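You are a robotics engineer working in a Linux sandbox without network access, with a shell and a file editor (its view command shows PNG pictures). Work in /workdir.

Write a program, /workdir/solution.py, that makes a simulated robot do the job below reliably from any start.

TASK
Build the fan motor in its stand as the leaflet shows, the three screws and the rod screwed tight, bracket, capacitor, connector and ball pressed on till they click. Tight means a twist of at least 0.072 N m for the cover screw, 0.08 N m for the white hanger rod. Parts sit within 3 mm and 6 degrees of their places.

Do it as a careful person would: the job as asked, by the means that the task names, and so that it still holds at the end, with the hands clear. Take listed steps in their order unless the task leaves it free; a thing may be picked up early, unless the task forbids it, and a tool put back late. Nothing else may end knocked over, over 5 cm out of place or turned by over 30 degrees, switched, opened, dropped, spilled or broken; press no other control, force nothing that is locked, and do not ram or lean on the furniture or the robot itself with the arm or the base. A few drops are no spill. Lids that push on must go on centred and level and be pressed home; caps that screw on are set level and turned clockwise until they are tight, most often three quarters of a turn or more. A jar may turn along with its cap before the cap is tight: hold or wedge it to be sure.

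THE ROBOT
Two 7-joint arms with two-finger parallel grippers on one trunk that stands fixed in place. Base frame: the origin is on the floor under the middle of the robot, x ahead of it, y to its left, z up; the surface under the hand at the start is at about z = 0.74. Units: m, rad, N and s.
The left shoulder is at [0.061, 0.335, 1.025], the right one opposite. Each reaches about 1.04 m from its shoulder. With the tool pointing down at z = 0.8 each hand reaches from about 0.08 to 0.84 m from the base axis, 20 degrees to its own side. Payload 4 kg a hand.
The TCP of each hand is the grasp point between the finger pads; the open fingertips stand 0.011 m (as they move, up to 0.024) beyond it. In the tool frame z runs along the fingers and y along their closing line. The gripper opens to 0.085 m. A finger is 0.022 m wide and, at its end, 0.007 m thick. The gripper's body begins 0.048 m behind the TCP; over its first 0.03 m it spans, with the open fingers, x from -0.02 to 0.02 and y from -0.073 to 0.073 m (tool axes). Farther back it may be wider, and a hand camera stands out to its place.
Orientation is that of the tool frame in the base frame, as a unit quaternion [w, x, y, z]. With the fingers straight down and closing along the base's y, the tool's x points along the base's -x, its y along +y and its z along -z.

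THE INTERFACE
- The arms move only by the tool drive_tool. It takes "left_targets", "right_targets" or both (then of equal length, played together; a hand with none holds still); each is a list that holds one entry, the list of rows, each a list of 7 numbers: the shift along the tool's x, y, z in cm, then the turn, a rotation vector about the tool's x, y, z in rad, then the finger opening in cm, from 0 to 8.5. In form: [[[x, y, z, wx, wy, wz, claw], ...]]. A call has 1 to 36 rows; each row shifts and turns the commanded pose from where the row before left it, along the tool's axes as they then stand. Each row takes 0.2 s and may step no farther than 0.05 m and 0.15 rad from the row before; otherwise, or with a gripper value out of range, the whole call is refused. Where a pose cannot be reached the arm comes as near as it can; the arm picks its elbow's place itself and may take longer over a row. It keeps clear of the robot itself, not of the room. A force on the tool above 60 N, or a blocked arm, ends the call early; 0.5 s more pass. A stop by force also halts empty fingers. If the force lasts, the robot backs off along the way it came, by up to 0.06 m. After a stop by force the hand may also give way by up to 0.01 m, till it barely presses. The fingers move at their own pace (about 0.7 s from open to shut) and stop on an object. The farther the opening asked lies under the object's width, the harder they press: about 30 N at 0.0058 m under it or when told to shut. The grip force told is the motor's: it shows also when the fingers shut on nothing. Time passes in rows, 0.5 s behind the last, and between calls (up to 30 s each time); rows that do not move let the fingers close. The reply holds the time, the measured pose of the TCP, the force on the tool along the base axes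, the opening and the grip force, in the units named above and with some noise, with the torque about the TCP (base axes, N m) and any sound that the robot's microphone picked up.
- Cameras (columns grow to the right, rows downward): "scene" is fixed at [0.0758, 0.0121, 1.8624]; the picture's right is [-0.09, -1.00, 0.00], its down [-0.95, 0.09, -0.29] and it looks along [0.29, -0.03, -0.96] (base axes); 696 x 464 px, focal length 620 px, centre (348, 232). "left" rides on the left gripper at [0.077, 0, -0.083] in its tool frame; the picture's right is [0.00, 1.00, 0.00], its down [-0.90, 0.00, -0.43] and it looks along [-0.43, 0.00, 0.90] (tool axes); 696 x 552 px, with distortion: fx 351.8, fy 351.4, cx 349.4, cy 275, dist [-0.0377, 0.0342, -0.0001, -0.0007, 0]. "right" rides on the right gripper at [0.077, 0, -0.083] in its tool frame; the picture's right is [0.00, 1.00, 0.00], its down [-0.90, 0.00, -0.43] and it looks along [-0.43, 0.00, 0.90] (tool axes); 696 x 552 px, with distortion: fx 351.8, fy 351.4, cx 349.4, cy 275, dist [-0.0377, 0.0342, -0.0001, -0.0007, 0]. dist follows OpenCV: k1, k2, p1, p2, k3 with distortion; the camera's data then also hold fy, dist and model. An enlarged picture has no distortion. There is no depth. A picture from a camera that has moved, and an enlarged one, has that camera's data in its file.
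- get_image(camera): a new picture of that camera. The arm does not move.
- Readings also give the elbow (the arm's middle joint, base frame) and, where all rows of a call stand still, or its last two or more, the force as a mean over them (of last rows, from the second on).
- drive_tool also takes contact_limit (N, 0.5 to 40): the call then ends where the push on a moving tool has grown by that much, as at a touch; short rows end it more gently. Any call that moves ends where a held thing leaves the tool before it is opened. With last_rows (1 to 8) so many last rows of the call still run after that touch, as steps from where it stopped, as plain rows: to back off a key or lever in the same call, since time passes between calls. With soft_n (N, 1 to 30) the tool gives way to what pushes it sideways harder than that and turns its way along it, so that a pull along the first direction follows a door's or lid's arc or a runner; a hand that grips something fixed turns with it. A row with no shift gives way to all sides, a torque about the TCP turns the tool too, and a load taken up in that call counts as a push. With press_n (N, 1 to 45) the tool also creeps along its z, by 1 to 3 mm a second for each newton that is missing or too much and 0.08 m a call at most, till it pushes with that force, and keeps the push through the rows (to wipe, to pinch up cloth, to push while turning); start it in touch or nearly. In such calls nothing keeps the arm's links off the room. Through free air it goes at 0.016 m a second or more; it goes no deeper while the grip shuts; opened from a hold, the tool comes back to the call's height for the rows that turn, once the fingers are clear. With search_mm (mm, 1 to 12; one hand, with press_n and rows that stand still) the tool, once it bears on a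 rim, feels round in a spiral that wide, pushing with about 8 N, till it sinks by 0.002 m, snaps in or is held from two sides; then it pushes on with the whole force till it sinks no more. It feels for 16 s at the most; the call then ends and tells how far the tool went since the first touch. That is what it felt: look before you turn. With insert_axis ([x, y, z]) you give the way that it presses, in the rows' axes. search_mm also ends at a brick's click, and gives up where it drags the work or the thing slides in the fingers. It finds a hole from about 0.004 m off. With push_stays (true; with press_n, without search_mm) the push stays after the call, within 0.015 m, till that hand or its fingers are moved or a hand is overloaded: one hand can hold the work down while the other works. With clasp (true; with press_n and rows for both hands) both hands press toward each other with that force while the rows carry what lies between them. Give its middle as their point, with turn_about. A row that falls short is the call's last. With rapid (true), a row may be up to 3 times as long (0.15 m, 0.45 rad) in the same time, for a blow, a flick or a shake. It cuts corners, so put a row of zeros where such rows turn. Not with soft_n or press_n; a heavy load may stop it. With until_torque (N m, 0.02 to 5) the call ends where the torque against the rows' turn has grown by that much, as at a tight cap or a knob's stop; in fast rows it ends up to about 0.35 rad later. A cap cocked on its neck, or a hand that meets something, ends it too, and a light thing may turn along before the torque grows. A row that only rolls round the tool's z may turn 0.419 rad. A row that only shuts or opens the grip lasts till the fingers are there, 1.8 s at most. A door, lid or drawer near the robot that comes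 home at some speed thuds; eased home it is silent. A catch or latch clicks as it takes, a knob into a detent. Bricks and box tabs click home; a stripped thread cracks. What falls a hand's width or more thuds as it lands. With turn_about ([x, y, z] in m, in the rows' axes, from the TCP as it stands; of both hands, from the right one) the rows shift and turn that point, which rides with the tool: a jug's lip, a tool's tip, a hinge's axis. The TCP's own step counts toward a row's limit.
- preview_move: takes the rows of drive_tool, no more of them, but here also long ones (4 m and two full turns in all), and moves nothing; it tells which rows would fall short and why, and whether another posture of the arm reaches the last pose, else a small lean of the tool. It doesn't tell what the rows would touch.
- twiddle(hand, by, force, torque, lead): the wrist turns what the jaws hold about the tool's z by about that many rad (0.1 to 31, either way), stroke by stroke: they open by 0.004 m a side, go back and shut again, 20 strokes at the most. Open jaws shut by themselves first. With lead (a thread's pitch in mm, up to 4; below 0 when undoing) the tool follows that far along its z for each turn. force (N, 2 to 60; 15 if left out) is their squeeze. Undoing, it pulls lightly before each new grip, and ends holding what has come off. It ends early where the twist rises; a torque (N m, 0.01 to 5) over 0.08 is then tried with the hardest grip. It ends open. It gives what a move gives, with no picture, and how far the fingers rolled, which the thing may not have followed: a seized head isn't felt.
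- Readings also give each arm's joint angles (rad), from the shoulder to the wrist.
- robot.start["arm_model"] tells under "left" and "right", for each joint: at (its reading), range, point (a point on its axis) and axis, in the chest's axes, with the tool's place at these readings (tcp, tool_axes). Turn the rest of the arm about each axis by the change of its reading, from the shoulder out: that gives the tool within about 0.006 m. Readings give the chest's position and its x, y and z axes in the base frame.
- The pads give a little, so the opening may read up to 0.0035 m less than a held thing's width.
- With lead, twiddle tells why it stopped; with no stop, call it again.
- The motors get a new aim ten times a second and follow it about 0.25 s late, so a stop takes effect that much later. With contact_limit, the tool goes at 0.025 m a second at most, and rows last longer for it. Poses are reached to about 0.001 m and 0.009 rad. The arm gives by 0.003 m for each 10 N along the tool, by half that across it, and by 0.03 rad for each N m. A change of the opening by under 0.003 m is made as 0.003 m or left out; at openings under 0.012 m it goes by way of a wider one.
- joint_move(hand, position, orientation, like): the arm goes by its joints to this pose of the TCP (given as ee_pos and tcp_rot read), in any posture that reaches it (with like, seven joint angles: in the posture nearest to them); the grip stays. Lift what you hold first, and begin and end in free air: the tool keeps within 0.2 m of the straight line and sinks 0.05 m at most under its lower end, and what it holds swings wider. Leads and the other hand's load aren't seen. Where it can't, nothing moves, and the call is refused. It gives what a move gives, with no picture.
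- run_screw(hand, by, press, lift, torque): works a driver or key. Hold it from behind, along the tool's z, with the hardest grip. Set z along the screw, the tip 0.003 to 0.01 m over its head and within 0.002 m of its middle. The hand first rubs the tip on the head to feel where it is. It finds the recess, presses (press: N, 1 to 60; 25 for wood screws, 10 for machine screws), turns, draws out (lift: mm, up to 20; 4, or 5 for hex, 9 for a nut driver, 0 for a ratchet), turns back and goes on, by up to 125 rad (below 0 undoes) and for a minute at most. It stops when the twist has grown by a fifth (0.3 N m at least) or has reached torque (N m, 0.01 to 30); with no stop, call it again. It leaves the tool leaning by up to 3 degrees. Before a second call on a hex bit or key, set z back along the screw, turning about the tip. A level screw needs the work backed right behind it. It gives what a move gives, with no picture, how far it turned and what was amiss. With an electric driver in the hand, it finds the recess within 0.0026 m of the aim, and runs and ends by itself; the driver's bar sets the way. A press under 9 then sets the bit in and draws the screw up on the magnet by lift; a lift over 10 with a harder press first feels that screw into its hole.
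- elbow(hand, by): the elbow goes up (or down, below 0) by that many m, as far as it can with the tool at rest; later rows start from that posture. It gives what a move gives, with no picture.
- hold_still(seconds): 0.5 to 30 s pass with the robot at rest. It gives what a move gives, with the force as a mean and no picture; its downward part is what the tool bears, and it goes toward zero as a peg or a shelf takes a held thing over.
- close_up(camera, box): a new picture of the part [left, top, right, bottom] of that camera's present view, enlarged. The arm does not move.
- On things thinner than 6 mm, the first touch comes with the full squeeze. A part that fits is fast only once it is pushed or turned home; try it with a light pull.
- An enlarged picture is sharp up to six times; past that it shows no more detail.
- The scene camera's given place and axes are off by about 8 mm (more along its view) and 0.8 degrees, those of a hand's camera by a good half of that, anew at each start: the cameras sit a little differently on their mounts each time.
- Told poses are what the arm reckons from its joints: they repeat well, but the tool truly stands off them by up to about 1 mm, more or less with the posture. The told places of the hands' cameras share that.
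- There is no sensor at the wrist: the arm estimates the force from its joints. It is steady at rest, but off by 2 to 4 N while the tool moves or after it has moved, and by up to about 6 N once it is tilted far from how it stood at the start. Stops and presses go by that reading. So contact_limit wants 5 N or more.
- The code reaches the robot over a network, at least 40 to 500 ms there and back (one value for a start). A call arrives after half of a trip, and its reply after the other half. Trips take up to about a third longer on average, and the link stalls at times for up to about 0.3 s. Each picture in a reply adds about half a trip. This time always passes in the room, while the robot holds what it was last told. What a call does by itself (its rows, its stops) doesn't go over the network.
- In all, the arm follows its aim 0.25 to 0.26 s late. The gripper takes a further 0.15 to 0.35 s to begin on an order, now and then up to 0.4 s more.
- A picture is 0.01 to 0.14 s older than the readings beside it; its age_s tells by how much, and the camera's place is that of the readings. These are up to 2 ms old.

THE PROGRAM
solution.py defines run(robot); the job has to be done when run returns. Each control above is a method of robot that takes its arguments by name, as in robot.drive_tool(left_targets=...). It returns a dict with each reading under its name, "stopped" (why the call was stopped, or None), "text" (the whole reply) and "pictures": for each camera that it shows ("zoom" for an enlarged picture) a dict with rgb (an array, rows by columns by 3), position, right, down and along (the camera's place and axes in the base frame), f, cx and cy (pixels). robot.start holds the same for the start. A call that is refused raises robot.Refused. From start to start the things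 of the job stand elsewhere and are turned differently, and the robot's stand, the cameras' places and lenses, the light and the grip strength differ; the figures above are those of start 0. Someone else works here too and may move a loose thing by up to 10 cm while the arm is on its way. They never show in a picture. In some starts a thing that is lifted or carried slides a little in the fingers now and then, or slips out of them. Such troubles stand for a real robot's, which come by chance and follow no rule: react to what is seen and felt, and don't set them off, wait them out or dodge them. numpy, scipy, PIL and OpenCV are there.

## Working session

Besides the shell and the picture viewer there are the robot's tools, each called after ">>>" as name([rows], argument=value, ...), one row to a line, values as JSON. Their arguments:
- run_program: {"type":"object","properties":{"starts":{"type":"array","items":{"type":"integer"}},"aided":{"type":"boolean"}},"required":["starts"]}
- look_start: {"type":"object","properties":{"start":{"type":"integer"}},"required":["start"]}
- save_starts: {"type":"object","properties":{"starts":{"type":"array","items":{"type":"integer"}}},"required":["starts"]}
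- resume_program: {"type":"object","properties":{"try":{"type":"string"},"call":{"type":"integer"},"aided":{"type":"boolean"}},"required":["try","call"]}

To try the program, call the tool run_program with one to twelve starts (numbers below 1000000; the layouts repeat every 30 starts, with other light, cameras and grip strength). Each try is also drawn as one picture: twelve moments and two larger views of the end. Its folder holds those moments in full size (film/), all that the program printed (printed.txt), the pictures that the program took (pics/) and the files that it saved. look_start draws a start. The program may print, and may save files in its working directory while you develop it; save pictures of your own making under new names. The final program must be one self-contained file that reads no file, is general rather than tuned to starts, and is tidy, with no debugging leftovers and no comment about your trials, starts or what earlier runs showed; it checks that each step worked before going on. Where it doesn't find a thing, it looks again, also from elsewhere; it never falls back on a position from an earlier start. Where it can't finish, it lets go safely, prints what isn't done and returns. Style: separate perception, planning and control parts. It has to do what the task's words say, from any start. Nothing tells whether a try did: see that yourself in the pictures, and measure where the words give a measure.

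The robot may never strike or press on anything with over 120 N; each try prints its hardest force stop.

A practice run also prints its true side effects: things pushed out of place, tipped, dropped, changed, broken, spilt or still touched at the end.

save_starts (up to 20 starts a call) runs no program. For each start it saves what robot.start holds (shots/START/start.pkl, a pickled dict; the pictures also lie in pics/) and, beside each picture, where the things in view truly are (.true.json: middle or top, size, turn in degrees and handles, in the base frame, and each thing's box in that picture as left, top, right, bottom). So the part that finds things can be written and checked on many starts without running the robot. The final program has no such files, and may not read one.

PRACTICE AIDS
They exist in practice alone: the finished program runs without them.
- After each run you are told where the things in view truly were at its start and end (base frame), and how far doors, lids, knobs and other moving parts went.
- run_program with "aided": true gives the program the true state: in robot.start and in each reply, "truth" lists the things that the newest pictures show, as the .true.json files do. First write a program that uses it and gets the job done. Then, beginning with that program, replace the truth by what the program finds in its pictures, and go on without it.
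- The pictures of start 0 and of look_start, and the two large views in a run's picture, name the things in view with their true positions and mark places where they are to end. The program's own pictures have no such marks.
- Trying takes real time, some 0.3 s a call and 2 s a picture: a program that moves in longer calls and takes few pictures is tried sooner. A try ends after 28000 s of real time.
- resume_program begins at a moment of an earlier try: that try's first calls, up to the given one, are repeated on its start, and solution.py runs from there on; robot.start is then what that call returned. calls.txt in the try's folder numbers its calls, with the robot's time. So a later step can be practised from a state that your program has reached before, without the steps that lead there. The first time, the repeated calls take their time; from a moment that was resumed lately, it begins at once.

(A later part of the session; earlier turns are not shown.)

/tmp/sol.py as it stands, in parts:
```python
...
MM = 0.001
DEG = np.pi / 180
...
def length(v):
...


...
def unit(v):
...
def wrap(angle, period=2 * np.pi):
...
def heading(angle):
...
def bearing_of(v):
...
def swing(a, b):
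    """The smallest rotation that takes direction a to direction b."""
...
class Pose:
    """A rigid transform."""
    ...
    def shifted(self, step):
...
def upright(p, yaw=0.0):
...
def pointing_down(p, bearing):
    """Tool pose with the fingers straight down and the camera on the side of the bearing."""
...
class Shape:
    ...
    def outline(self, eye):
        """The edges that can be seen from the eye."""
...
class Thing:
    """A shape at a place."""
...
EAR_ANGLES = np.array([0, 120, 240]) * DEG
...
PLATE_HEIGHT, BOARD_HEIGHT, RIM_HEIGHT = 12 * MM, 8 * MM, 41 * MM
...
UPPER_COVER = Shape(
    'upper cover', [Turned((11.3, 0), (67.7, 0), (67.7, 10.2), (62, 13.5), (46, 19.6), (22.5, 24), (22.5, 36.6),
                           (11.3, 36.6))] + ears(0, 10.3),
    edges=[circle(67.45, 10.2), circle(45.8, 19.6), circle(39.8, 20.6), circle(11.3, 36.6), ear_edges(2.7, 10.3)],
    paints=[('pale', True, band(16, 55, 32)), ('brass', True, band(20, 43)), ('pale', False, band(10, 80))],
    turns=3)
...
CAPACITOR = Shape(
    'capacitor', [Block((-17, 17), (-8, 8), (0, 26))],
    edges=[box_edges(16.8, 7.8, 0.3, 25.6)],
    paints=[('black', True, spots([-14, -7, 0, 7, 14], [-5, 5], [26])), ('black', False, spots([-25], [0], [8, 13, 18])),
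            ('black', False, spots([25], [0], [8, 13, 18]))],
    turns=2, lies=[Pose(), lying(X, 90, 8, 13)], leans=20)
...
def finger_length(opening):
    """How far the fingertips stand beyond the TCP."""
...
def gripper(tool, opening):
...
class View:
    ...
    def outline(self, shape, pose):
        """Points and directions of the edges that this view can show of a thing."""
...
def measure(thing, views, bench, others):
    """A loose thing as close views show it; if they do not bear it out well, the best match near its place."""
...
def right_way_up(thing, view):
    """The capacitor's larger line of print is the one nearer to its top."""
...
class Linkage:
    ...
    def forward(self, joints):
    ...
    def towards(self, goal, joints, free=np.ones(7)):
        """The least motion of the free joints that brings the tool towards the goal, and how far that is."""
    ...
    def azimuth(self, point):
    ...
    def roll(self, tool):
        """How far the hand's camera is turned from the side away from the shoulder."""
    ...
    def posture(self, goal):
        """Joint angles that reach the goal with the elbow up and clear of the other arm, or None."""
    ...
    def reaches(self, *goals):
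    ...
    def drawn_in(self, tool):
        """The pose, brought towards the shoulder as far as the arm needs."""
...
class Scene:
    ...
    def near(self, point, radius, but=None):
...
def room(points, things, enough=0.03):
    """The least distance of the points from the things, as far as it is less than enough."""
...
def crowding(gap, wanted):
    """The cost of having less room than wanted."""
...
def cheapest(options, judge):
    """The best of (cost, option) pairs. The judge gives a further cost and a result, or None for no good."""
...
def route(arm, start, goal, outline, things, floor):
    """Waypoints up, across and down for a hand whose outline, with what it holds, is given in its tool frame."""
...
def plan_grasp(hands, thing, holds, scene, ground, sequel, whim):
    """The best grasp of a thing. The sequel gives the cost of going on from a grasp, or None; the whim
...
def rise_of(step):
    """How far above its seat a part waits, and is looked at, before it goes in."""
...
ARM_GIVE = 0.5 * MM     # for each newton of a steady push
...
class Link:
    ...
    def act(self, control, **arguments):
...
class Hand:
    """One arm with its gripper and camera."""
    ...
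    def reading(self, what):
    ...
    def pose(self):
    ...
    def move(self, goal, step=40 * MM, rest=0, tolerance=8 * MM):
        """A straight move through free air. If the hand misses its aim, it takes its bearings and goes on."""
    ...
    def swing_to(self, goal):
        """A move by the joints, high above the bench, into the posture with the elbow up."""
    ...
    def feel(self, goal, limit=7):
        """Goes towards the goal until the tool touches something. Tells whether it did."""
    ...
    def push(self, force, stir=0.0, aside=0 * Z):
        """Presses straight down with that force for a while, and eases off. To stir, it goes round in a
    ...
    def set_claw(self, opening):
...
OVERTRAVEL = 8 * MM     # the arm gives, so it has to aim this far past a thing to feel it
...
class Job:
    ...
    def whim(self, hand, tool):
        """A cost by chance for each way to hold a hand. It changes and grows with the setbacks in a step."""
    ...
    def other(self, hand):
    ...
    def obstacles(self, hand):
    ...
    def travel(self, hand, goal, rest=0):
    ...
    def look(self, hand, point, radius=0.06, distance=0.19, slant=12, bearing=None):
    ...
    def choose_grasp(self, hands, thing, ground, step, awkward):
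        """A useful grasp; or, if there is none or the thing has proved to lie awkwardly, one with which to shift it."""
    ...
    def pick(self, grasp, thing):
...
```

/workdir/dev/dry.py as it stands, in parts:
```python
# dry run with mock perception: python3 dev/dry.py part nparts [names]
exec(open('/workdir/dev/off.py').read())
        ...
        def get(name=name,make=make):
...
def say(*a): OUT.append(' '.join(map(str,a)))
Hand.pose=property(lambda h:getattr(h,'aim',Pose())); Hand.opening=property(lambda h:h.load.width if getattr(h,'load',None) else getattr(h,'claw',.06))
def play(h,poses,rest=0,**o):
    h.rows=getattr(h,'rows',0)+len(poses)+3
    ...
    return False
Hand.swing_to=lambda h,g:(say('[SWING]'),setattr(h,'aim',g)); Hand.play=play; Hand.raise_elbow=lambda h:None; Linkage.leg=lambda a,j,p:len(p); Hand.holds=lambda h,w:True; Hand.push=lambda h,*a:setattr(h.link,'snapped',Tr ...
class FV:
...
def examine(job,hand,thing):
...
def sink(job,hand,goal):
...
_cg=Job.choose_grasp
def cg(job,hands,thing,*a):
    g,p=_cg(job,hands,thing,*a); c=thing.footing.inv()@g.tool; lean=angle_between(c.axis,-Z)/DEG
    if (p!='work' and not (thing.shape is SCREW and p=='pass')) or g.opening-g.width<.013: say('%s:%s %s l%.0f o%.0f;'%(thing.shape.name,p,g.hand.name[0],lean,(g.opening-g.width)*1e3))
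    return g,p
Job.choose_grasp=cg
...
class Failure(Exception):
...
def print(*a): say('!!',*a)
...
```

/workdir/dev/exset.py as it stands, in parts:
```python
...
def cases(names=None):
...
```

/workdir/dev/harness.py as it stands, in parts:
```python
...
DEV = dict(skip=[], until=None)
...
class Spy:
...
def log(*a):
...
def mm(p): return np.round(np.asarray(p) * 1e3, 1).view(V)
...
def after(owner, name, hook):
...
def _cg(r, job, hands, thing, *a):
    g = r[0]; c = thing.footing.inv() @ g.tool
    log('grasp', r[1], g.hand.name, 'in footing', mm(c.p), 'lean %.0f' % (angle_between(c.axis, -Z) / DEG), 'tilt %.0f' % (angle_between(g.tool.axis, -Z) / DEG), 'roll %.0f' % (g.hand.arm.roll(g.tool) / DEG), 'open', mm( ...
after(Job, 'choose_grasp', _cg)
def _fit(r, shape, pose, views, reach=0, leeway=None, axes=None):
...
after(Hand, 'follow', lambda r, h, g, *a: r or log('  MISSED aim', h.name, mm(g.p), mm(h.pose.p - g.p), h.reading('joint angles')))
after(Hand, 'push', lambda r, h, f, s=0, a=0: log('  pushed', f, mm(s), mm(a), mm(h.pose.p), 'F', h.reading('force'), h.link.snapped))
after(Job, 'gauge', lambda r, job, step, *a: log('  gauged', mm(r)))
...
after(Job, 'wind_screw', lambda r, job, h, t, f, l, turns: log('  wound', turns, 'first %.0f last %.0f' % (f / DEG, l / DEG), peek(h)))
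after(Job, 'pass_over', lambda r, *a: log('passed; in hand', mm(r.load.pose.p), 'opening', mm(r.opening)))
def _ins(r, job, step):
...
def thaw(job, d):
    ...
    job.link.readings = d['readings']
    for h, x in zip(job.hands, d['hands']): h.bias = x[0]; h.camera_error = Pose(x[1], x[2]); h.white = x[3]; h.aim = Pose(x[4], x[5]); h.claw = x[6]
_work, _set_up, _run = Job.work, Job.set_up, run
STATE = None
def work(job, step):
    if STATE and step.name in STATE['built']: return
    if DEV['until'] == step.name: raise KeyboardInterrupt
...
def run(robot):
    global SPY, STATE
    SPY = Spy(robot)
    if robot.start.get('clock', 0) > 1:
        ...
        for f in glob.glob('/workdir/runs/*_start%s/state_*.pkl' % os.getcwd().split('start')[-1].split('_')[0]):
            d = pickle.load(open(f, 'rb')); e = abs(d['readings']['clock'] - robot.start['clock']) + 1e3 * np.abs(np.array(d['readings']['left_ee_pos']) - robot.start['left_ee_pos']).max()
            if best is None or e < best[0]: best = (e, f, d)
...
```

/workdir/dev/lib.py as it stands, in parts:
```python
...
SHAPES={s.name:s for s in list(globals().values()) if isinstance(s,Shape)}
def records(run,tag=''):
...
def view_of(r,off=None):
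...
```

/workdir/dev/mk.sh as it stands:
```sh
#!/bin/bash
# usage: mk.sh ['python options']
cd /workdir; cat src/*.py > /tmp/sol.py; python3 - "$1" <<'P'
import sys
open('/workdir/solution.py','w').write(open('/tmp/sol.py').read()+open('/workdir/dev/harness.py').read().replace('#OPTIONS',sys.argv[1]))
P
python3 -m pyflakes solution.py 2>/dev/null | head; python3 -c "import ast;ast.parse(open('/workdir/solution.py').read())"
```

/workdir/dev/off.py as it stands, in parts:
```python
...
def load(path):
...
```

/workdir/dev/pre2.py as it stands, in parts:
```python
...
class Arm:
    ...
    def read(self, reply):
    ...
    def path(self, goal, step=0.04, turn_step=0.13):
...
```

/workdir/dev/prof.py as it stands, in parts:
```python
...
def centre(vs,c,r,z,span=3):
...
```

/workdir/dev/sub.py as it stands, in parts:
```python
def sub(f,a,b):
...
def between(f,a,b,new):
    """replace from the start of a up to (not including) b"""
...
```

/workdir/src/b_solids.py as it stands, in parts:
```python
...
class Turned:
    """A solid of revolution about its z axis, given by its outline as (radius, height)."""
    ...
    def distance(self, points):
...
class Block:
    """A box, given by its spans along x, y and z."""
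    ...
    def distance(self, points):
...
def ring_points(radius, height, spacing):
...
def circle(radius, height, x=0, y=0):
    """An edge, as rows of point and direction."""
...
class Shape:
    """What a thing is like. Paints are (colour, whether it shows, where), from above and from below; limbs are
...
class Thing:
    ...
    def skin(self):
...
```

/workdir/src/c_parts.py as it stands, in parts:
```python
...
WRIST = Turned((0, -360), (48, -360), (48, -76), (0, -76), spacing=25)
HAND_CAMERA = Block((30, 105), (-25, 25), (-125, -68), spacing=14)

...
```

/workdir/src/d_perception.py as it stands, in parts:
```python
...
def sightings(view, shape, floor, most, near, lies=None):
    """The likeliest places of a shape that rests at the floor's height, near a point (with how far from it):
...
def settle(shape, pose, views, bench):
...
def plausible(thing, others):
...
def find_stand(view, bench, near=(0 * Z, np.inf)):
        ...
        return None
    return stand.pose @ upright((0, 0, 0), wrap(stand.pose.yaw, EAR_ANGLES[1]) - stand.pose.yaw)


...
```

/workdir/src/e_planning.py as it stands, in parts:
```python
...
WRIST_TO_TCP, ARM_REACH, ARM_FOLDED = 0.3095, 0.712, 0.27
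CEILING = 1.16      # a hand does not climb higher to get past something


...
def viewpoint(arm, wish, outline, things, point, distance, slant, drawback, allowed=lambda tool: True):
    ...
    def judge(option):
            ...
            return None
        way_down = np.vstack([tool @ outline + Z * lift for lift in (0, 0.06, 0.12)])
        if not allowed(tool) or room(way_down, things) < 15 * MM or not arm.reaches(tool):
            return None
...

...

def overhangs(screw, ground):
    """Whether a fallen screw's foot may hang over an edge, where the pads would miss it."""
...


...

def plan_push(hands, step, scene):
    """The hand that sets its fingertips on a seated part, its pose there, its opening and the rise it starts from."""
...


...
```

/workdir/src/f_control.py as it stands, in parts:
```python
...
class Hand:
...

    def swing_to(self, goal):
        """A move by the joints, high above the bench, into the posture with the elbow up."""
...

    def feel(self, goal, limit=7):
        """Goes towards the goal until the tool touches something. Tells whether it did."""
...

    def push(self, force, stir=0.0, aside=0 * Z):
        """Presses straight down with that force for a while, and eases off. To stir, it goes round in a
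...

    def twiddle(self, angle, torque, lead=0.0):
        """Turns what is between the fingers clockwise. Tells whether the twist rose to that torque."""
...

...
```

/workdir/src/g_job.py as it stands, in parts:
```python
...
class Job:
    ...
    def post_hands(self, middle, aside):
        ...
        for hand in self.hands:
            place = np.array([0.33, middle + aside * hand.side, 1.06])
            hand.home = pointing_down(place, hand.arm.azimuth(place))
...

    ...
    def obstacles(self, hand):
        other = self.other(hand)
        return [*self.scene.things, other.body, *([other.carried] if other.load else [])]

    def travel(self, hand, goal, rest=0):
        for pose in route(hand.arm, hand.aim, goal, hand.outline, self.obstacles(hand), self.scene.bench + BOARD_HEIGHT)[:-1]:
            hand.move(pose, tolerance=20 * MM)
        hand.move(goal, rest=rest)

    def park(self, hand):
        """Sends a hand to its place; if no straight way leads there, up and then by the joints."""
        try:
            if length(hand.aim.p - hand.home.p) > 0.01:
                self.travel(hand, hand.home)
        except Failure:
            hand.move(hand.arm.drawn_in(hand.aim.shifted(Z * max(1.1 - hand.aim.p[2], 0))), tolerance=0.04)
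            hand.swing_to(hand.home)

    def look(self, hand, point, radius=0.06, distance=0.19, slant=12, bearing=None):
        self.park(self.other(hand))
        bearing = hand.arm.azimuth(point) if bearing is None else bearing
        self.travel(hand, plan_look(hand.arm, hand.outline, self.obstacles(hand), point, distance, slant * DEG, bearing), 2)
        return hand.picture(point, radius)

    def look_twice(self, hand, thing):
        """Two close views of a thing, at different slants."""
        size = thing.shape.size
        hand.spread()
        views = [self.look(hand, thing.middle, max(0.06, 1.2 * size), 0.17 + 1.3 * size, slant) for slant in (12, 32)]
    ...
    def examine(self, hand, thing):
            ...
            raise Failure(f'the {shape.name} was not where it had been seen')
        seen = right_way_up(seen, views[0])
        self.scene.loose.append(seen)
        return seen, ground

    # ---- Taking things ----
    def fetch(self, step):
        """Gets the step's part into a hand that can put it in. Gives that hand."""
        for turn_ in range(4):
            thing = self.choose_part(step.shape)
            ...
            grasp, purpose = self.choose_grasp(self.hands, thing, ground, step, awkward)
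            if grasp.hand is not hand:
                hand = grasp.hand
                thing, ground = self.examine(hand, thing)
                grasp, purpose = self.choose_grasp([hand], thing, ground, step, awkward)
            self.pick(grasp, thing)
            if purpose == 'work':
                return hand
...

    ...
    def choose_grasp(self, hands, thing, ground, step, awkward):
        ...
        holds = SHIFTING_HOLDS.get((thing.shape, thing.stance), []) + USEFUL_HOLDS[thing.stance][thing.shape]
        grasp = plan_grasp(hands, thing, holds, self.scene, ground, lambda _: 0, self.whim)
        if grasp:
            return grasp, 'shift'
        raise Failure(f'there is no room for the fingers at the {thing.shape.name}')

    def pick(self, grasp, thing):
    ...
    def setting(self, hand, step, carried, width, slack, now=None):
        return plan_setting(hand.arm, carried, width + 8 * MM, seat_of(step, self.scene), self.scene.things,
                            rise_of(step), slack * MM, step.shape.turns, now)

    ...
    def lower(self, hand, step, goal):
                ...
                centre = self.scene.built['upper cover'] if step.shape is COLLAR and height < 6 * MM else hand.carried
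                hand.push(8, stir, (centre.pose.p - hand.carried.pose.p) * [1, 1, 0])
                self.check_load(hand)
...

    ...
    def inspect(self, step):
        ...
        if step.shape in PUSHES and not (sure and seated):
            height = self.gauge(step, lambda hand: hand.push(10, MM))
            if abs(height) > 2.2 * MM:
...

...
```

View /tmp/m1.png

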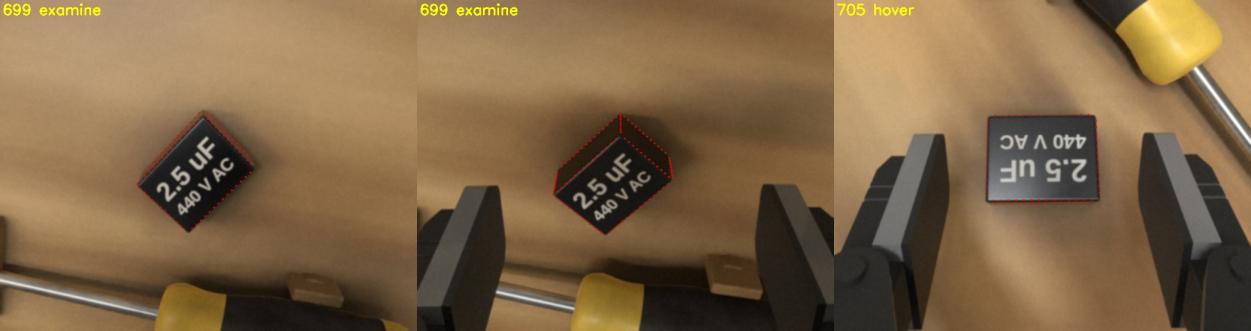

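View /tmp/m.png

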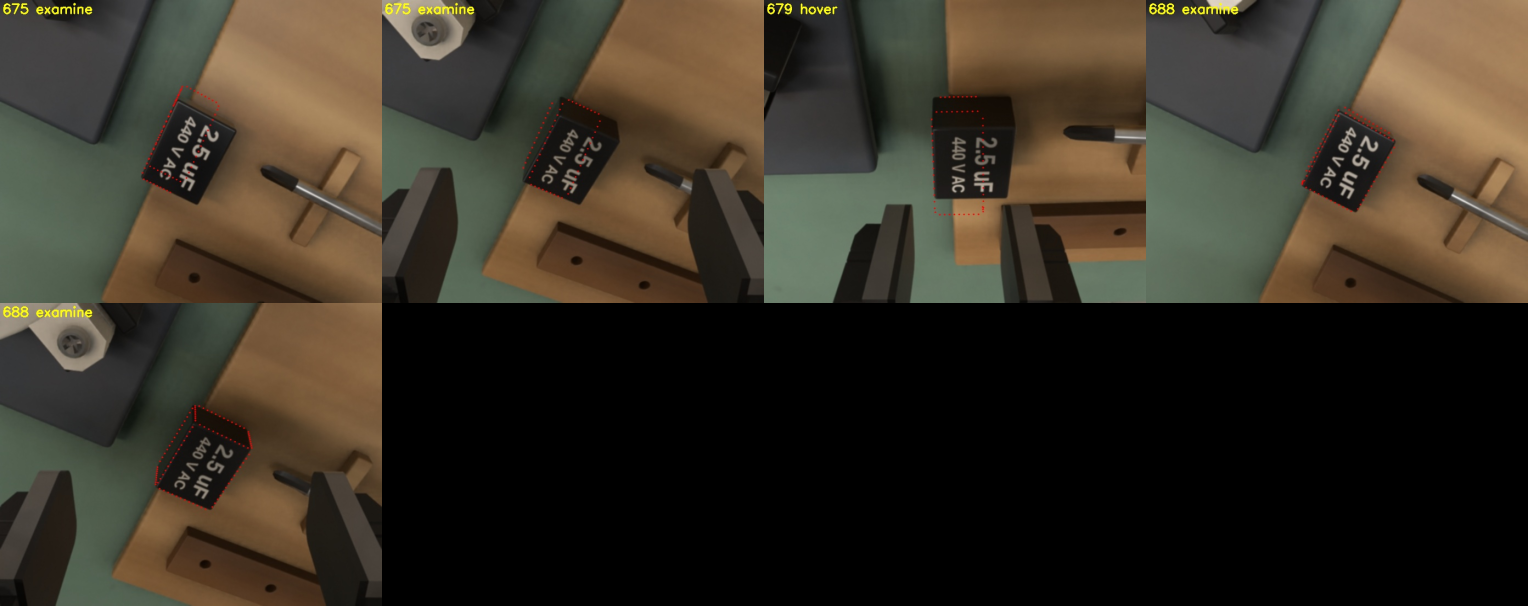

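```bash
cd /workdir; cat dev/exset.py; sed -n 1,49p dev/lib.py | cut -c1-220; sed -n 216,232p src/d_perception.py; sed -n 115,212p src/b_solids.py
```

```text
exec(open('/workdir/dev/lib.py').read())
def cases(names=None):
    out=[]
    for run in sorted(glob.glob('/workdir/runs/0[23][0-9]_*')):
        run=run.split('/')[-1]
        if run<'029' or not glob.glob(f'/workdir/runs/{run}/rec.pkl'): continue
        R=records(run,'examine'); st=sorted(glob.glob(f'/workdir/runs/{run}/state_*.pkl'))
        if not st: continue
        bench=pickle.load(open(st[0],'rb'))['motor'][0][2]-RIM_HEIGHT
        for a,b in zip(R[::2],R[1::2]):
            name=a['things'][0][0]
            if names and name not in names: continue
            mid=Thing(SHAPES[name],Pose(*a['things'][0][1:])).middle
            c=[o for o in a['truth'] or [] if name.split()[-1] in o['name']]
            if not c or mid[2]>0.82: continue
            out.append((a,b,min(c,key=lambda o:np.linalg.norm(o['centre']-mid)),bench))
    return out
import glob,pickle,sys,time
for f in sorted(glob.glob('/workdir/src/[a-e]_*.py')): exec(compile(open(f).read(),f,'exec'))
sys.path.insert(0,'/workdir/dev')
from show import montage
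np.set_printoptions(precision=2,suppress=True,linewidth=170)
def draw(v,shape,pose,im=None,col=(0,0,255),crop=None,txt=''):
    im=np.ascontiguousarray(v.rgb[:,:,::-1]).astype(np.uint8) if im is None else im
    P,_=v.outline(shape,pose)
    for u in v.project(P): cv2.circle(im,(int(u[0]*16),int(u[1]*16)),16,col,-1,cv2.LINE_AA,4)
    if crop:
        c=v.project(pose@shape.middle); h=max(40,shape.size*crop/v.pixel_size(pose.p))
        s=200/h; im=cv2.warpAffine(im,np.array([[s,0,200-s*c[0]],[0,s,200-s*c[1]]]),(400,400))
    cv2.putText(im,txt,(4,20),0,0.6,(0,255,255),2)
    return im
def datasets():
    return {int(g.split('start')[1].split('/')[0]):pickle.load(open(g,'rb')) for g in sorted(glob.glob('/workdir/runs/02[01]_*/data.pkl'))}
CAL=pickle.load(open('/workdir/dev/cal.pkl','rb')) if glob.glob('/workdir/dev/cal.pkl') else {}
NAMES={'ball bearing':BEARING,'rotor ring':RING,'wound stator':STATOR,'brass spacer':SPACER,'upper motor cover':UPPER_COVER,'black collar':COLLAR,'white bell cover':BELL,'cover screw':SCREW,'clip bracket':BRACKET,'black 
def cams(s,d):
    out={}
    for h in ('left','right'):
        e=Pose(*CAL[s,h]); v=View(d['cal'+h+'0'],e)
        w=np.median(sample(v.rgb,v.project(d['org']+[.0178,.007,.781]+band(0,65.5))[None])[0],0); out[h]=(e,w/w[1])
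    return out
def bbox_mid(t):
    P=t.pose@t.shape.skin; return t.middle
import json
from PIL import Image
SHAPES={s.name:s for s in list(globals().values()) if isinstance(s,Shape)}
def records(run,tag=''):
    f=open(f'/workdir/runs/{run}/rec.pkl','rb'); out=[]
    while True:
        try: r=pickle.load(f)
        except EOFError: break
        r['run']=run
        if r['tag'].startswith(tag): out.append(r)
    return out
@functools.lru_cache(None)
def picfiles(run):
    calls=[int(l.split()[0]) for l in open(f'/workdir/runs/{run}/calls.txt') if 'close_up' in l]
    fs=sorted(glob.glob(f'/workdir/runs/{run}/pics/*_zoom.json'),key=lambda f:int(f.split('/')[-1].split('_')[0]))
    return dict(zip(calls[::-1],[f[:-5] for f in fs[::-1]]))
def picfile(run,call): return picfiles(run)[call]
def view_of(r,off=None):
    base=picfile(r['run'],r['call'])
    p=json.load(open(base+'.json')); p['rgb']=np.array(Image.open(base+'.png').convert('RGB'))
    bl=[Thing(gripper_shape(o) if n=='gripper' else SHAPES[n],Pose(q,R)) for n,q,R,o in r['blinds']]
    v=View(p,Pose(),r['white'],[b for b in bl if b.shape.name=='gripper']); v.camera=Pose(*r['camera']); v.explain([b for b in bl if b.shape.name!='gripper'])
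    return v,[Thing(SHAPES[n],Pose(q,R)) for n,q,R in r['things']]
        for _ in range(most):
            best = scores.max(0).argmax()
            place, fitness = places[best], scores[:, best].copy()
            if fitness.max() < 0.25:
                break
            scores[:, length(places - place) < max(0.8 * shape.size, 3 * coarse)] = 0
            steps = int(coarse / fine) + 1 if period else 1
            trials = []
            for yaw in yaws[fitness >= 0.7 * fitness.max()]:
                for offset in ((np.arange(steps) + 0.5) / steps - 0.5) * period / count:
                    pose = upright(place, yaw + offset) @ lie
                    score = view.edge_score(shape, pose, nudges, fine / 2) + 0.3 * view.paint_score(shape, pose, nudges)
                    trials.append((score.max(), pose.shifted(nudges[score.argmax()])))
            found.append(max(trials, key=lambda trial: trial[0])[1])
    return found


class Shape:
    """What a thing is like. Paints are (colour, whether it shows, where), from above and from below; limbs are
    the round walls (radius, height, radius, height) whose outline depends on where they are seen from."""

    def __init__(self, name, solids, edges=(), limbs=(), paints=(), underside=(), turns=0, lies=(Pose(),), leans=0,
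                 cues=(1, 0.5)):
        self.name, self.solids, self.limbs, self.paints, self.underside = name, solids, limbs, paints, underside
        self.edges = np.vstack([np.zeros((0, 6)), *edges])
        self.turns = turns      # how often it looks the same in a full turn; 0 for a round thing
        self.lies = lies        # how it may rest on a level top at height 0
        self.leans = leans * DEG    # how it typically leans when it has not come to rest flat
        self.cues = cues        # how much its edges and its paints count in telling it
        self.skin = np.vstack([solid.skin for solid in solids])
        self.middle = np.array([0, 0, (self.skin[:, 2].min() + self.skin[:, 2].max()) / 2])
        self.size = length(self.skin - self.middle).max()

    def distance(self, points):
        return np.min([solid.distance(points) for solid in self.solids], axis=0)

    def hides(self, points, eye):
        """Which of the points this shape hides from the eye."""
        directions, ends = unit(eye - points), length(eye - points) - 40 * MM
        if not np.any(length(np.cross(self.middle - points, directions)) < self.size):
            return np.zeros(len(points), bool)
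        return np.any([solid.crossed(points, directions, ends) for solid in self.solids], axis=0)

    def coat(self, pose):
        """The paints by which it is known in a pose. A thing that has fallen over shows its first colour along
        its axis, and none of that round its outline."""
        if len(self.lies) == 1 or pose.tilt < 1:
            return self.paints
        if self.underside and pose.tilt > np.pi - 1:
            return self.underside
        side, top = unit(np.cross(pose.R[2], Z)), 2 * self.middle[2]
        heights = np.linspace(0.1, 0.9, 6) * top
        halves = np.outer([np.abs(self.skin[np.abs(self.skin[:, 2] - z) < 3 * MM] @ side).max() for z in heights], side)
        axis, colour = np.outer(heights, Z), self.paints[0][0]
        return [(colour, True, np.vstack([axis - 0.4 * halves, axis + 0.4 * halves])),
                (colour, False, np.vstack([axis + k * (halves + 3 * MM * side) for k in (-1, 1)])),
                (colour, False, np.array([-4 * MM * Z, (top + 4 * MM) * Z]))]

    def detail(self, point, radius):
        """The same shape with only the edges near a point."""
        shape = copy.copy(self)
        shape.edges, shape.limbs = self.edges[length(self.edges[:, :3] - point) < radius], ()
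        return shape

    def outline(self, eye):
        """The edges that can be seen from the eye."""
        edges = [self.edges]
        for r0, z0, r1, z1 in self.limbs:
            facing = (r0 * MM + (r1 - r0) / (z1 - z0) * (eye[2] - z0 * MM)) / max(np.hypot(*eye[:2]), MM)
            if abs(facing) < 0.8:
                for angle in bearing_of(eye) + np.arccos(facing) * np.array([-1, 1]):
                    edges.append(segment(heading(angle) * r0 + Z * z0, heading(angle) * r1 + Z * z1))
        edges = np.vstack(edges)
        end_on = np.abs(np.sum(unit(eye - edges[:, :3]) * edges[:, 3:], axis=1)) > 0.96
        return edges[~end_on & ~self.hides(edges[:, :3], eye)]


UPRIGHT, FALLEN, OVERTURNED = 'upright', 'fallen', 'overturned'


class Thing:
    """A shape at a place."""

    def __init__(self, shape, pose, quality=1.0):
        self.shape, self.pose, self.quality = shape, pose, quality
        self.middle = pose @ shape.middle

    def skin(self):
        return self.pose @ self.shape.skin

    def distance(self, points):
        return self.shape.distance(self.pose.inv() @ points)

    def hides(self, points, eye):
        inverse = self.pose.inv()
        return self.shape.hides(inverse @ points, inverse @ eye)

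    def lie(self):
        """The way to rest that it is nearest to."""
        if self.shape.turns:
            return max(self.shape.lies, key=lambda lie: lie.R[2] @ self.pose.R[2])
        return min(self.shape.lies, key=lambda lie: abs(lie.tilt - self.pose.tilt))

    @property
    def stance(self):
        return (UPRIGHT, FALLEN, OVERTURNED)[round(self.lie.tilt / (np.pi / 2))]

    @property
    def footing(self):
        """The frame in which it rests in that way: on the floor, if it does not lean."""
        up = self.pose.R[2]
        spin = 0 if self.shape.turns or self.stance != FALLEN else bearing_of(up) - bearing_of(self.lie.R[2])
        return self.pose @ upright((0, 0, 0), spin) @ self.lie.inv()
```

```bash
cd /workdir; cat > /tmp/t7.py <<'P'
exec(open('/workdir/dev/lib.py').read())
R=[r for r in records('032_start33','examine') if r['at']==675]
V=[view_of(r)[0] for r in R]; d=pickle.load(open('runs/032_start33/state_0669.pkl','rb')); bench=d['motor'][0][2]-RIM_HEIGHT
t=[Thing(SHAPES[x[0]],Pose(x[1],x[2]),x[3]) for x in d['loose'] if x[0]=='capacitor'][0]; print(t.middle*1e3,t.pose.tilt/DEG,t.pose.yaw/DEG,t.quality)
others=[Thing(SHAPES[x[0]],Pose(x[1],x[2]),x[3]) for x in d['loose']+d['fixtures']+list(d['built'].values()) if x[0]!='capacitor']
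for v in V:
    for p in sightings(v,CAPACITOR,bench+BOARD_HEIGHT,2,(t.middle,20*MM)):
        s=settle(CAPACITOR,p,V,bench); print((p@CAPACITOR.middle*1e3).round(1),round(p.tilt/DEG),round(p.yaw/DEG),'->',(s.middle*1e3).round(1),round(s.pose.tilt/DEG),round(s.quality,2),plausible(s,others))
P
python3 /tmp/t7.py; sed -n 198,216p src/d_perception.py
```

```text
[ 490.55 -123.47  753.4 ] 0.005480031331056234 -1.455390398668642 0.6623400737872572
[ 493.7 -124.9  761.4] 0 0 -> [ 491.6 -126.2  753.4] 0 0.36 True
[ 477.6 -116.4  761.4] 0 93 -> [ 475.7 -117.2  753.4] 0 0.09 True
[ 486.  -117.8  756.4] 90 -87 -> [ 486.5 -118.9  755.5] 109 0.29 True
[ 498.  -122.1  756.4] 90 0 -> [ 498.1 -122.   756.4] 90 0.31 True
[ 497.6 -115.   761.4] 0 0 -> [ 492.5 -116.6  757.9] 29 0.47 True
[ 493.  -129.8  761.4] 0 19 -> [ 490.9 -131.3  753.4] 0 0.11 True
[ 494.4 -125.9  756.4] 90 -90 -> [ 494.8 -125.9  756.4] 90 0.41 True
[ 477.6 -121.4  756.4] 90 13 -> [ 477.6 -121.3  756.4] 90 0.15 True

def sightings(view, shape, floor, most, near, lies=None):
    """The likeliest places of a shape that rests at the floor's height, near a point (with how far from it):
    first by colour, then by edges."""
    corners = view.ground(view.size * np.array([[0, 0], [0, 1], [1, 0], [1, 1]]), floor)
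    coarse, fine = np.clip(shape.size / 5, 2 * MM, 6 * MM), max(0.7 * MM, shape.size / 50)
    low, high = np.maximum(corners.min(0), near[0] - near[1]), np.minimum(corners.max(0), near[0] + near[1])
    places = grid(low, np.maximum(low, high), coarse) + Z * floor
    pixels, across = view.project(places), int(2.5 * shape.size / view.pixel_size(places.mean(0)))
    nearby = cv2.blur(view.colour(shape.paints[0][0]), (across, across))
    places = places[view.inside(pixels) & (sample(nearby, pixels) > 0.015)]
    nudges = grid(-coarse * np.ones(2), coarse * np.ones(2), fine)
    found = []
    for lie in (lies or shape.lies) if len(places) else ():
        period = 2 * np.pi if Thing(shape, lie).stance == FALLEN else 2 * np.pi / shape.turns if shape.turns else 0
        count = int(period * shape.size / (2 * coarse)) + 1
        yaws = np.arange(count) * period / count
        scores = np.array([view.paint_score(shape, upright((0, 0, 0), yaw) @ lie, places) for yaw in yaws])
        for _ in range(most):
```

```bash
cd /workdir; cat > /tmp/t8.py <<'P'
# capacitor: measure from a wrong start, over all recorded examinations
exec(open('/workdir/dev/exset.py').read())
cv2.setNumThreads(1); rng=np.random.default_rng(0); bad=0; n=0; Q=[]
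for a,b,tr,bench in cases(['capacitor']):
    va,(t,)=view_of(a); vb,_=view_of(b); c=np.array(tr['centre'])
    for k in range(2):
        g=Thing(CAPACITOR,upright([*(c[:2]+rng.uniform(-7,7,2)*MM),bench+BOARD_HEIGHT],rng.uniform(0,7)))
        r=measure(g,[va,vb],bench,[x for x in va.blinds if x.shape.name!='gripper']); n+=1; Q.append(r.quality)
        if length(r.middle-c)>3.5*MM or abs(min(r.pose.tilt/DEG,180-r.pose.tilt/DEG)-min(tr['tilt'],180-tr['tilt']))>8: bad+=1; print(a['run'],a['at'],tr['tilt'],'%.2f t%.0f'%(r.quality,r.pose.tilt/DEG),((r.middle-c)*1e3).round(1))
print(bad,'of',n,np.sort(Q)[:5],np.median(Q))
P
python3 /tmp/t8.py > /tmp/d0.txt 2>&1 &
sleep 3; python3 - <<'P'
import sys; sys.path.insert(0,'dev')
from sub import *
sub('b',"""        axis, colour = np.outer(heights, Z), self.paints[0][0]
        return [(colour, True, np.vstack([axis - 0.4 * halves, axis + 0.4 * halves])),
""","""        axis, colour, spread = np.outer(heights, Z), self.paints[0][0], 0.86 if self.turns else 0.4
        return [(colour, True, np.vstack([axis - spread * halves, axis + spread * halves])),
""")
sub('b',"""shows its first colour along
        its axis, and none of that round its outline.""","""shows its first colour along
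        its axis, or beside the print on a flat face, and none of that round its outline.""")
P
python3 /tmp/t8.py > /tmp/d1.txt 2>&1; wait; tail -n 12 /tmp/d0.txt /tmp/d1.txt
```

```text
==> /tmp/d0.txt <==
030_start7 832 90 0.54 t7 [ 4.4 -2.2  2. ]
030_start7 832 90 0.54 t7 [ 4.4 -2.2  2. ]
031_start14 729 90 0.43 t90 [-1.9  5.6  0.2]
031_start14 878 90 0.67 t29 [-1.   0.9  0.2]
031_start14 1023 90 0.50 t0 [5.  0.1 5.2]
031_start7 723 90 0.48 t15 [ 3.6 -4.5 -0.2]
031_start7 723 90 0.44 t4 [ 5.8 -2.5  5.5]
032_start33 688 90 0.45 t17 [-0.2  2.3 -1.4]
032_start34 750 90 0.46 t24 [-1.   1.5 -0.9]
032_start37 673 90 0.49 t6 [ 4.9 -2.7  2.2]
032_start52 730 90 0.41 t14 [4.2 4.5 4.8]
22 of 120 [0.41 0.42 0.43 0.43 0.43] 0.6911331117607258

==> /tmp/d1.txt <==
030_start2 873 90 0.55 t2 [ 0.5  4.9 -3. ]
1 of 120 [0.54 0.55 0.56 0.57 0.57] 0.6839308994017403
```

```bash
cd /workdir; cat > /tmp/p2.py <<'P'
import sys; sys.path.insert(0,'dev')
from sub import *
# forearm as an obstacle
sub('c',"""HAND_CAMERA = Block(""","""FOREARM = Shape('forearm', [Turned((0, -60), (70, -60), (70, 314), (0, 314), spacing=30)])
HAND_CAMERA = Block(""")
sub('e',"""CEILING = 1.16      # a hand does not climb higher to get past something
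""","""WAITING_HEIGHT = 1.06
CEILING = 1.16      # a hand does not climb higher to get past something
""")
sub('e',"""for lift in (0, 0.06, 0.12)])
        if not allowed""","""for lift in np.linspace(0, max(WAITING_HEIGHT - tool.p[2], 0.04), 4)])
        if not allowed""")
sub('e',"""def overhangs(screw""",'''def plan_drag(hand, thing, scene, ground, whim):
    """For a thing that leaves no room for the fingers: the tool pose with the shut fingertips on its top, and the
    way along which they draw it into the open."""
    others = scene.near(thing.middle, 0.2, but=thing)
    top = np.r_[thing.middle[:2], thing.skin[:, 2].max() + finger_length(0)]

    def cost_of(way):
        swept = [thing.skin + way * share for share in (0.1, 0.3, 0.6, 1)]
        uneven = abs(ground.distance(swept[-1]).min() - ground.distance(thing.skin).min()) + np.ptp(ground.distance(thing.middle + [0 * Z, way]))
        return 150 * uneven - 100 * sum(min(gap, 3 * gap) for gap in (room(points, others) for points in swept))

    def judge(option):
        tool, way = option
        gap = room(np.vstack([gripper(tool, 0).skin + way * share for share in (0, 0.5, 1)]), others, 6 * MM)
        if gap < MM or not hand.arm.reaches(tool, tool.shifted(way + Z * 0.04)):
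            return None
        return crowding(gap, 6 * MM), option

    ways = [(cost_of(way) + 2 * whim(hand, upright(Z, bearing_of(way))), way) for way in 0.035 * unit(ring_points(1, 0, 0.4))]
    tools = [pointing_down(top, hand.arm.azimuth(top) + roll) for roll in np.arange(-90, 91, 30) * DEG]
    plan = cheapest([(cost + 0.25 * abs(hand.arm.roll(tool)), (tool, way)) for cost, way in ways for tool in tools], judge)[1]
    if not plan:
        raise Failure(f'there is no room for the fingers at the {thing.shape.name}')
    return plan


def overhangs(screw''')
sub('f',"""    @property
    def carried(self):""","""    @property
    def forearm(self):
        _, elbow, wrist = self.arm.forward(self.reading('joint angles'))[1][1::2]
        return Thing(FOREARM, Pose(elbow, swing(Z, unit(wrist - elbow))))

    @property
    def twisted(self):
        \"\"\"Whether the wrist has turned over on passing its straight position. It then has little room to move.\"\"\"
        joints = self.reading('joint angles')
        return joints[5] < 0 and abs(joints[4]) > np.pi / 2

    @property
    def carried(self):""")
between('f',"    def swing_to(self, goal):","    def feel(self",'''    def swing_to(self, goal, like=None):
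        """A move by the joints, high above the bench; into the posture with the elbow up, if no other is given."""
        self.link.act('joint_move', hand=self.name, position=(goal.p - self.bias).tolist(),
                      orientation=np.roll(Rotation.from_matrix(goal.R).as_quat(), 1).tolist(),
                      like=(self.arm.posture(goal) if like is None else like).tolist())
        self.aim = goal if length(self.pose.p - goal.p) < 3 * MM else self.pose

    def untwist(self, place):
        """Goes to a place with room all round. There the wrist straightens, turns back, and bends again."""
        self.swing_to(place, self.reading('joint angles'))
        for joints, bend in (self.reading('joint angles'), -0.15), (self.arm.posture(place), 0.15):
            joints[5] = bend
            self.swing_to(self.arm.forward(joints)[0], joints)
        self.swing_to(place)

''')
between('f',"    def push(self","    def twiddle",'''    def push(self, force, offsets=()):
        """Presses straight down with that force for a while, and eases off. Meanwhile the tool may go through
        some offsets from where it stands."""
        way = [self.aim.shifted(offset) for offset in offsets]
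        if not self.play(way, 3 if way else 8, press_n=force, insert_axis=(-Z @ self.aim.R).tolist()):
            pressed = self.pose
            self.aim = pressed.shifted(-Z * force * ARM_GIVE)
            self.play([pressed], rest=1)
        self.aim = self.pose

''')
sub('e',"""def plan_push(hands""",'''def stirring(radius, centre=0 * Z):
    """Offsets for going once round a small circle."""
    return [centre, *(centre + radius * heading(k * np.pi / 4) for k in range(10)), centre]


def plan_push(hands''')
sub('g',"hand.push(8, stir, (centre.pose.p - hand.carried.pose.p) * [1, 1, 0])","hand.push(8, stirring(stir, (centre.pose.p - hand.carried.pose.p) * [1, 1, 0]))")
sub('g',"hand.push(10, MM)","hand.push(10, stirring(MM))")
sub('g',"middle + aside * hand.side, 1.06])","middle + aside * hand.side, WAITING_HEIGHT])")
sub('g',"other.body, *(","other.body, other.forearm, *(")
between('g',"    def travel(self","    def look(self",'''    def travel(self, hand, goal, rest=0):
        if hand.twisted:
            place = np.array([0.33, hand.home.p[1] - 0.2 * hand.side, 1.12])
            with contextlib.suppress(Failure):
                self.rise(hand)
                hand.untwist(pointing_down(place, hand.arm.azimuth(place)))
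        for pose in route(hand.arm, hand.aim, goal, hand.outline, self.obstacles(hand), self.scene.bench + BOARD_HEIGHT)[:-1]:
            hand.move(pose, tolerance=20 * MM)
        hand.move(goal, rest=rest)

    def rise(self, hand):
        """Takes a hand up far enough for a move by the joints."""
        hand.move(hand.arm.drawn_in(hand.aim.shifted(Z * max(1.12 - hand.aim.p[2], 0))), tolerance=0.1)

    def park(self, hand):
        """Sends a hand to its place; if no straight way leads there, up and then by the joints."""
        try:
            if length(hand.aim.p - hand.home.p) > 0.01:
                self.travel(hand, hand.home)
        except Failure:
            self.rise(hand)
            hand.swing_to(hand.home)

''')
sub('g',"""            if grasp.hand is not hand:
                hand = grasp.hand
                thing, ground = self.examine(hand, thing)
                grasp, purpose = self.choose_grasp([hand], thing, ground, step, awkward)
            self.pick(grasp, thing)
""","""            if grasp and grasp.hand is not hand:
                hand = grasp.hand
                thing, ground = self.examine(hand, thing)
                grasp, purpose = self.choose_grasp([hand], thing, ground, step, awkward)
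            if not grasp:
                self.drag(hand, thing, ground)
                continue
            self.pick(grasp, thing)
""")
sub('g',"""        grasp = plan_grasp(hands, thing, holds, self.scene, ground, lambda _: 0, self.whim)
        if grasp:
            return grasp, 'shift'
        raise Failure(f'there is no room for the fingers at the {thing.shape.name}')
""","""        return plan_grasp(hands, thing, holds, self.scene, ground, lambda _: 0, self.whim), 'shift'

    def drag(self, hand, thing, ground):
        \"\"\"Draws a thing out from between its neighbours, under the fingertips.\"\"\"
        tool, way = plan_drag(hand, thing, self.scene, ground, self.whim)
        hand.set_claw(0)
        self.travel(hand, tool.shifted(Z * 0.035))
        self.sink(hand, tool.shifted(-Z * OVERTRAVEL))
        hand.push(5, np.linspace(0 * Z, way, 13))
        hand.move(hand.aim.shifted(Z * 0.035))
        self.scene.loose.remove(thing)
        self.scene.loose.append(Thing(thing.shape, thing.pose.shifted(way / 2)))
""")
sub('g',"for turn_ in range(4):","for turn_ in range(5):")
# the cover keeps the turn that it has on the board
sub('g',"""        seen = right_way_up(seen, views[0])
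""","""        seen = right_way_up(seen, views[0])
        if shape is UPPER_COVER:
            seen = Thing(shape, first_ear_ahead(seen.pose), seen.quality)
""")
sub('g',"rise_of(step), slack * MM, step.shape.turns, now)","rise_of(step), slack * MM, 1 if step.shape is UPPER_COVER else step.shape.turns, now)")
sub('d',"""    return stand.pose @ upright((0, 0, 0), wrap(stand.pose.yaw, EAR_ANGLES[1]) - stand.pose.yaw)
""","""    return first_ear_ahead(stand.pose)


def first_ear_ahead(cover):
    \"\"\"A cover's pose, with the ear that points away from the robot counted as its first.\"\"\"
    return cover @ upright((0, 0, 0), wrap(cover.yaw, EAR_ANGLES[1]) - cover.yaw)
""")
# harness
sub('h',"""    g = r[0]; c =""","""    g = r[0]
    if not g: return log('no grasp')
    c =""")
sub('h',"lambda r, h, f, s=0, a=0: log('  pushed', f, mm(s), mm(a),","lambda r, h, f, s=(): log('  pushed', f, len(s) and (mm(s[1]), mm(s[-1])),")
sub('h',"""h.aim = Pose(x[4], x[5]); h.claw = x[6]
""","""h.aim = Pose(x[4], x[5]); h.claw = x[6]
    if abs(NOW['clock'] - d['readings']['clock']) > 2:
        job.link.readings = NOW
        for h in job.hands: h.aim = h.pose; h.claw = h.opening
""")
sub('h',"""    global SPY, STATE
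    SPY = Spy(robot)""","""    global SPY, STATE, NOW
    SPY = Spy(robot); NOW = robot.start""")
sub('h',"""e = abs(d['readings']['clock'] - robot.start['clock']) + 1e3""","""e = abs(d['readings']['clock'] - robot.start['clock']) + 1e4 * (d['readings']['clock'] > robot.start['clock'] + 2) + 1e6 * (DEV.get('run', '') not in f) + 1e1""")
sub('h',"after(Job, 'pass_over',","after(Job, 'drag', lambda r, job, *a: log('dragged', mm(job.scene.loose[-1].middle)))\nafter(Hand, 'swing_to', lambda r, h, *a: log('  swung', h.name, mm(h.pose.p), h.reading('joint angles')))\nafter(Job, 'pass_over',")
sub('dev/dry.py',"Hand.swing_to=lambda h,g:","Hand.twisted=False; Hand.reading=(lambda old:lambda h,w:old(h,w) if w!='joint angles' or not hasattr(h,'aim') else jts(h))(Hand.reading); Hand.swing_to=lambda h,g:")
sub('dev/dry.py',"def play(h,","""def jts(h):
    a=h.arm; q=np.array([-a.side*bearing_of(a.wrist(h.aim)),.5,0,1.6,0,1.1,-a.side*a.roll(h.aim)])
    for _ in range(12): q+=a.towards(h.aim,q,np.arange(7)!=2)[0]
    return q
def play(h,""")
sub('dev/dry.py',"g,p=_cg(job,hands,thing,*a); c=","g,p=_cg(job,hands,thing,*a)\n    if not g: say('NOGRASP'); return g,p\n    c=")
P
python3 /tmp/p2.py; sed -n 74,79p src/b_solids.py; dev/mk.sh "DEV['run']='032'"; (timeout 560 python3 dev/dry.py 0 4 > /tmp/d0.txt 2>&1 & timeout 560 python3 dev/dry.py 1 4 > /tmp/d1.txt 2>&1; wait); cat /tmp/d0.txt /tmp/d1.txt | cut -c1-330
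```

```text
def ring_points(radius, height, spacing):
    count = int(max(8, 2 * np.pi * radius / spacing))
    angles = (np.arange(count) + 0.5) * 2 * np.pi / count
    return np.c_[radius * np.cos(angles), radius * np.sin(angles), np.full(count, height)]


020_start1 35s rows 5732 screw:shift l l0 o14; screw:shift l l0 o14; capacitor:right r l35 o14;
021_start10 32s rows 5353 screw:pass r l0 o8;
021_start22 14s rows 5511 screw:shift r l0 o14; bracket:work r l0 o8; capacitor:shift r l0 o14; capacitor:right r l45 o14;
021_start8 11s rows 5097 connector:work r l30 o8;
029_start1 20s rows 5540 
029_start4 15s rows 5306 screw:shift l l0 o14; screw:shift l l0 o14; capacitor:shift r l0 o14; capacitor:right r l35 o14;
030_start2 27s rows 5698 screw:shift r l0 o14; capacitor:shift r l0 o14;
031_start14 11s rows 5446 screw:pass r l0 o8; screw:shift r l0 o14; screw:shift r l0 o14; bracket:work r l0 o5;
031_start22 15s rows 5592 screw:pass r l0 o8; screw:shift r l10 o14; capacitor:shift r l0 o14; capacitor:right r l35 o14;
032_start33 13s rows 5009 capacitor:right r l45 o14;
032_start39 11s rows 5420 screw:shift r l10 o14; screw:shift l l0 o14; screw:shift l l0 o14; capacitor:right r l35 o14;
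032_start49 26s rows 5806 spacer:shift l l5 o14; spacer:right l l55 o14; screw:shift r l0 o14;
bearing hidden 0.00/0.09 angle 94/92 | rotor ring hidden 0.17/0.17 angle 91/91 | stator hidden 0.06/0.30 angle 90/63 | spacer hidden 0.03/0.16 angle 95/94 | upper cover hidden 0.10/0.14 angle 74/67 | screw hidden 0.08/0.38 angle 93/91 | collar hidden 0.07/0.17 angle 95/93 | bracket hidden 0.21/0.22 angle 92/92 | capacitor hidden
021_start14 18s rows 5645 screw:shift r l0 o14; screw:shift r l0 o14; bracket:work r l0 o8; capacitor:right r l35 o5;
021_start3 16s rows 4867 
025_start2 35s rows 6148 spacer:shift l l5 o14; spacer:right l l55 o14; screw:shift r l0 o14; capacitor:shift r l0 o14; capacitor:right r l35 o14;
029_start10 23s rows 5473 screw:pass r l0 o5; capacitor:right r l35 o14;
029_start5 9s rows 4921 screw:shift r l10 o14;
030_start7 17s rows 5534 bracket:work l l0 o8; bracket:work l l0 o8; capacitor:right l l45 o14; capacitor:right l l45 o14;
031_start17 18s rows 5455 screw:shift r l0 o14;
031_start4 15s rows 5305 screw:shift l l0 o14; screw:shift l l0 o14; capacitor:shift r l0 o14; capacitor:right r l35 o14;
032_start34 14s rows 5129 screw:shift r l10 o14; capacitor:right r l45 o14;
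032_start40 24s rows 5482 screw:pass r l0 o5; capacitor:right r l35 o8;
032_start52 13s rows 5527 screw:pass r l0 o8; screw:shift r l10 o14; capacitor:shift r l0 o14; capacitor:right r l45 o14;
bearing hidden 0.00/0.09 angle 94/92 | rotor ring hidden 0.11/0.17 angle 101/91 | stator hidden 0.06/0.30 angle 90/63 | spacer hidden 0.05/0.19 angle 94/93 | upper cover hidden 0.11/0.14 angle 74/67 | screw hidden 0.07/0.51 angle 93/89 | collar hidden 0.14/0.25 angle 94/84 | bracket hidden 0.21/0.23 angle 92/92 | capacitor hidde
```

```bash
cd /workdir; dev/mk.sh "DEV['run']='032'; DEV['until']='screw 3'"
```

```text
(no output)
```

>>> resume_program(try="032_start36", call=356, aided=true)

```text
start 36: the program ran to its end; ended at 961 s after 105 calls; force stops 0; side effects: none; picture: runs/033_start36/film.png
truly, at the start (base frame, m): ball bearing middle [0.338, 0.113, 0.753], turned -90.0 degrees; rotor ring middle [0.403, 0.333, 0.755], turned -90.0 degrees; wound stator middle [0.553, 0.333, 0.802], turned -90.0 degrees; brass spacer middle [0.289, 0.379, 0.745], turned 70.0 degrees; ball bearing middle [0.338, 0.183, 0.753], turned -90.0 degrees; upper motor cover middle [0.517, 0.168, 0.766], turned -90.0 degrees; black collar middle [0.333, -0.415, 0.757], turned 94.0 degrees; white bell cover middle [0.563, -0.228, 0.783], turned -90.0 degrees; cover screw middle [0.338, -0.198, 0.758], turned -90.0 degrees; cover screw middle [0.371, -0.435, 0.752], turned -144.0 degrees; cover screw middle [0.342, -0.359, 0.752], turned -147.0 degrees; clip bracket middle [0.463, -0.218, 0.755], turned -90.0 degrees; black box capacitor middle [0.328, -0.307, 0.756], turned 5.0 degrees; blue connector middle [0.499, -0.398, 0.757], turned 32.0 degrees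; white hanger rod middle [0.578, -0.333, 0.807], turned -90.0 degrees; black hanger ball middle [0.562, -0.419, 0.759], turned -109.0 degrees
truly, at the end (base frame, m): ball bearing middle [0.467, -0.042, 0.763], turned 11.0 degrees; rotor ring middle [0.467, -0.042, 0.781], turned -29.0 degrees; wound stator middle [0.467, -0.042, 0.812], turned -29.0 degrees; ball bearing middle [0.467, -0.043, 0.808], turned -10.0 degrees; upper motor cover middle [0.463, -0.034, 0.799], turned 30.0 degrees; black collar middle [0.333, -0.415, 0.757], turned 94.0 degrees; white bell cover middle [0.563, -0.228, 0.783], turned -90.0 degrees; cover screw middle [0.545, -0.042, 0.786], turned -28.0 degrees; cover screw middle [0.371, -0.435, 0.751], turned 159.0 degrees; cover screw middle [0.428, 0.025, 0.786], turned 73.0 degrees; clip bracket middle [0.463, -0.218, 0.755], turned -90.0 degrees; black box capacitor middle [0.328, -0.307, 0.756], turned 4.0 degrees; blue connector middle [0.499, -0.398, 0.757], turned 32.0 degrees; white hanger rod middle [0.578, -0.333, 0.807], turned -90.0 degrees; black hanger ball middle [0.562, -0.419, 0.759], turned -109.0 degrees; lower motor cover middle [0.477, -0.042, 0.766], turned -90.0 degrees
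```

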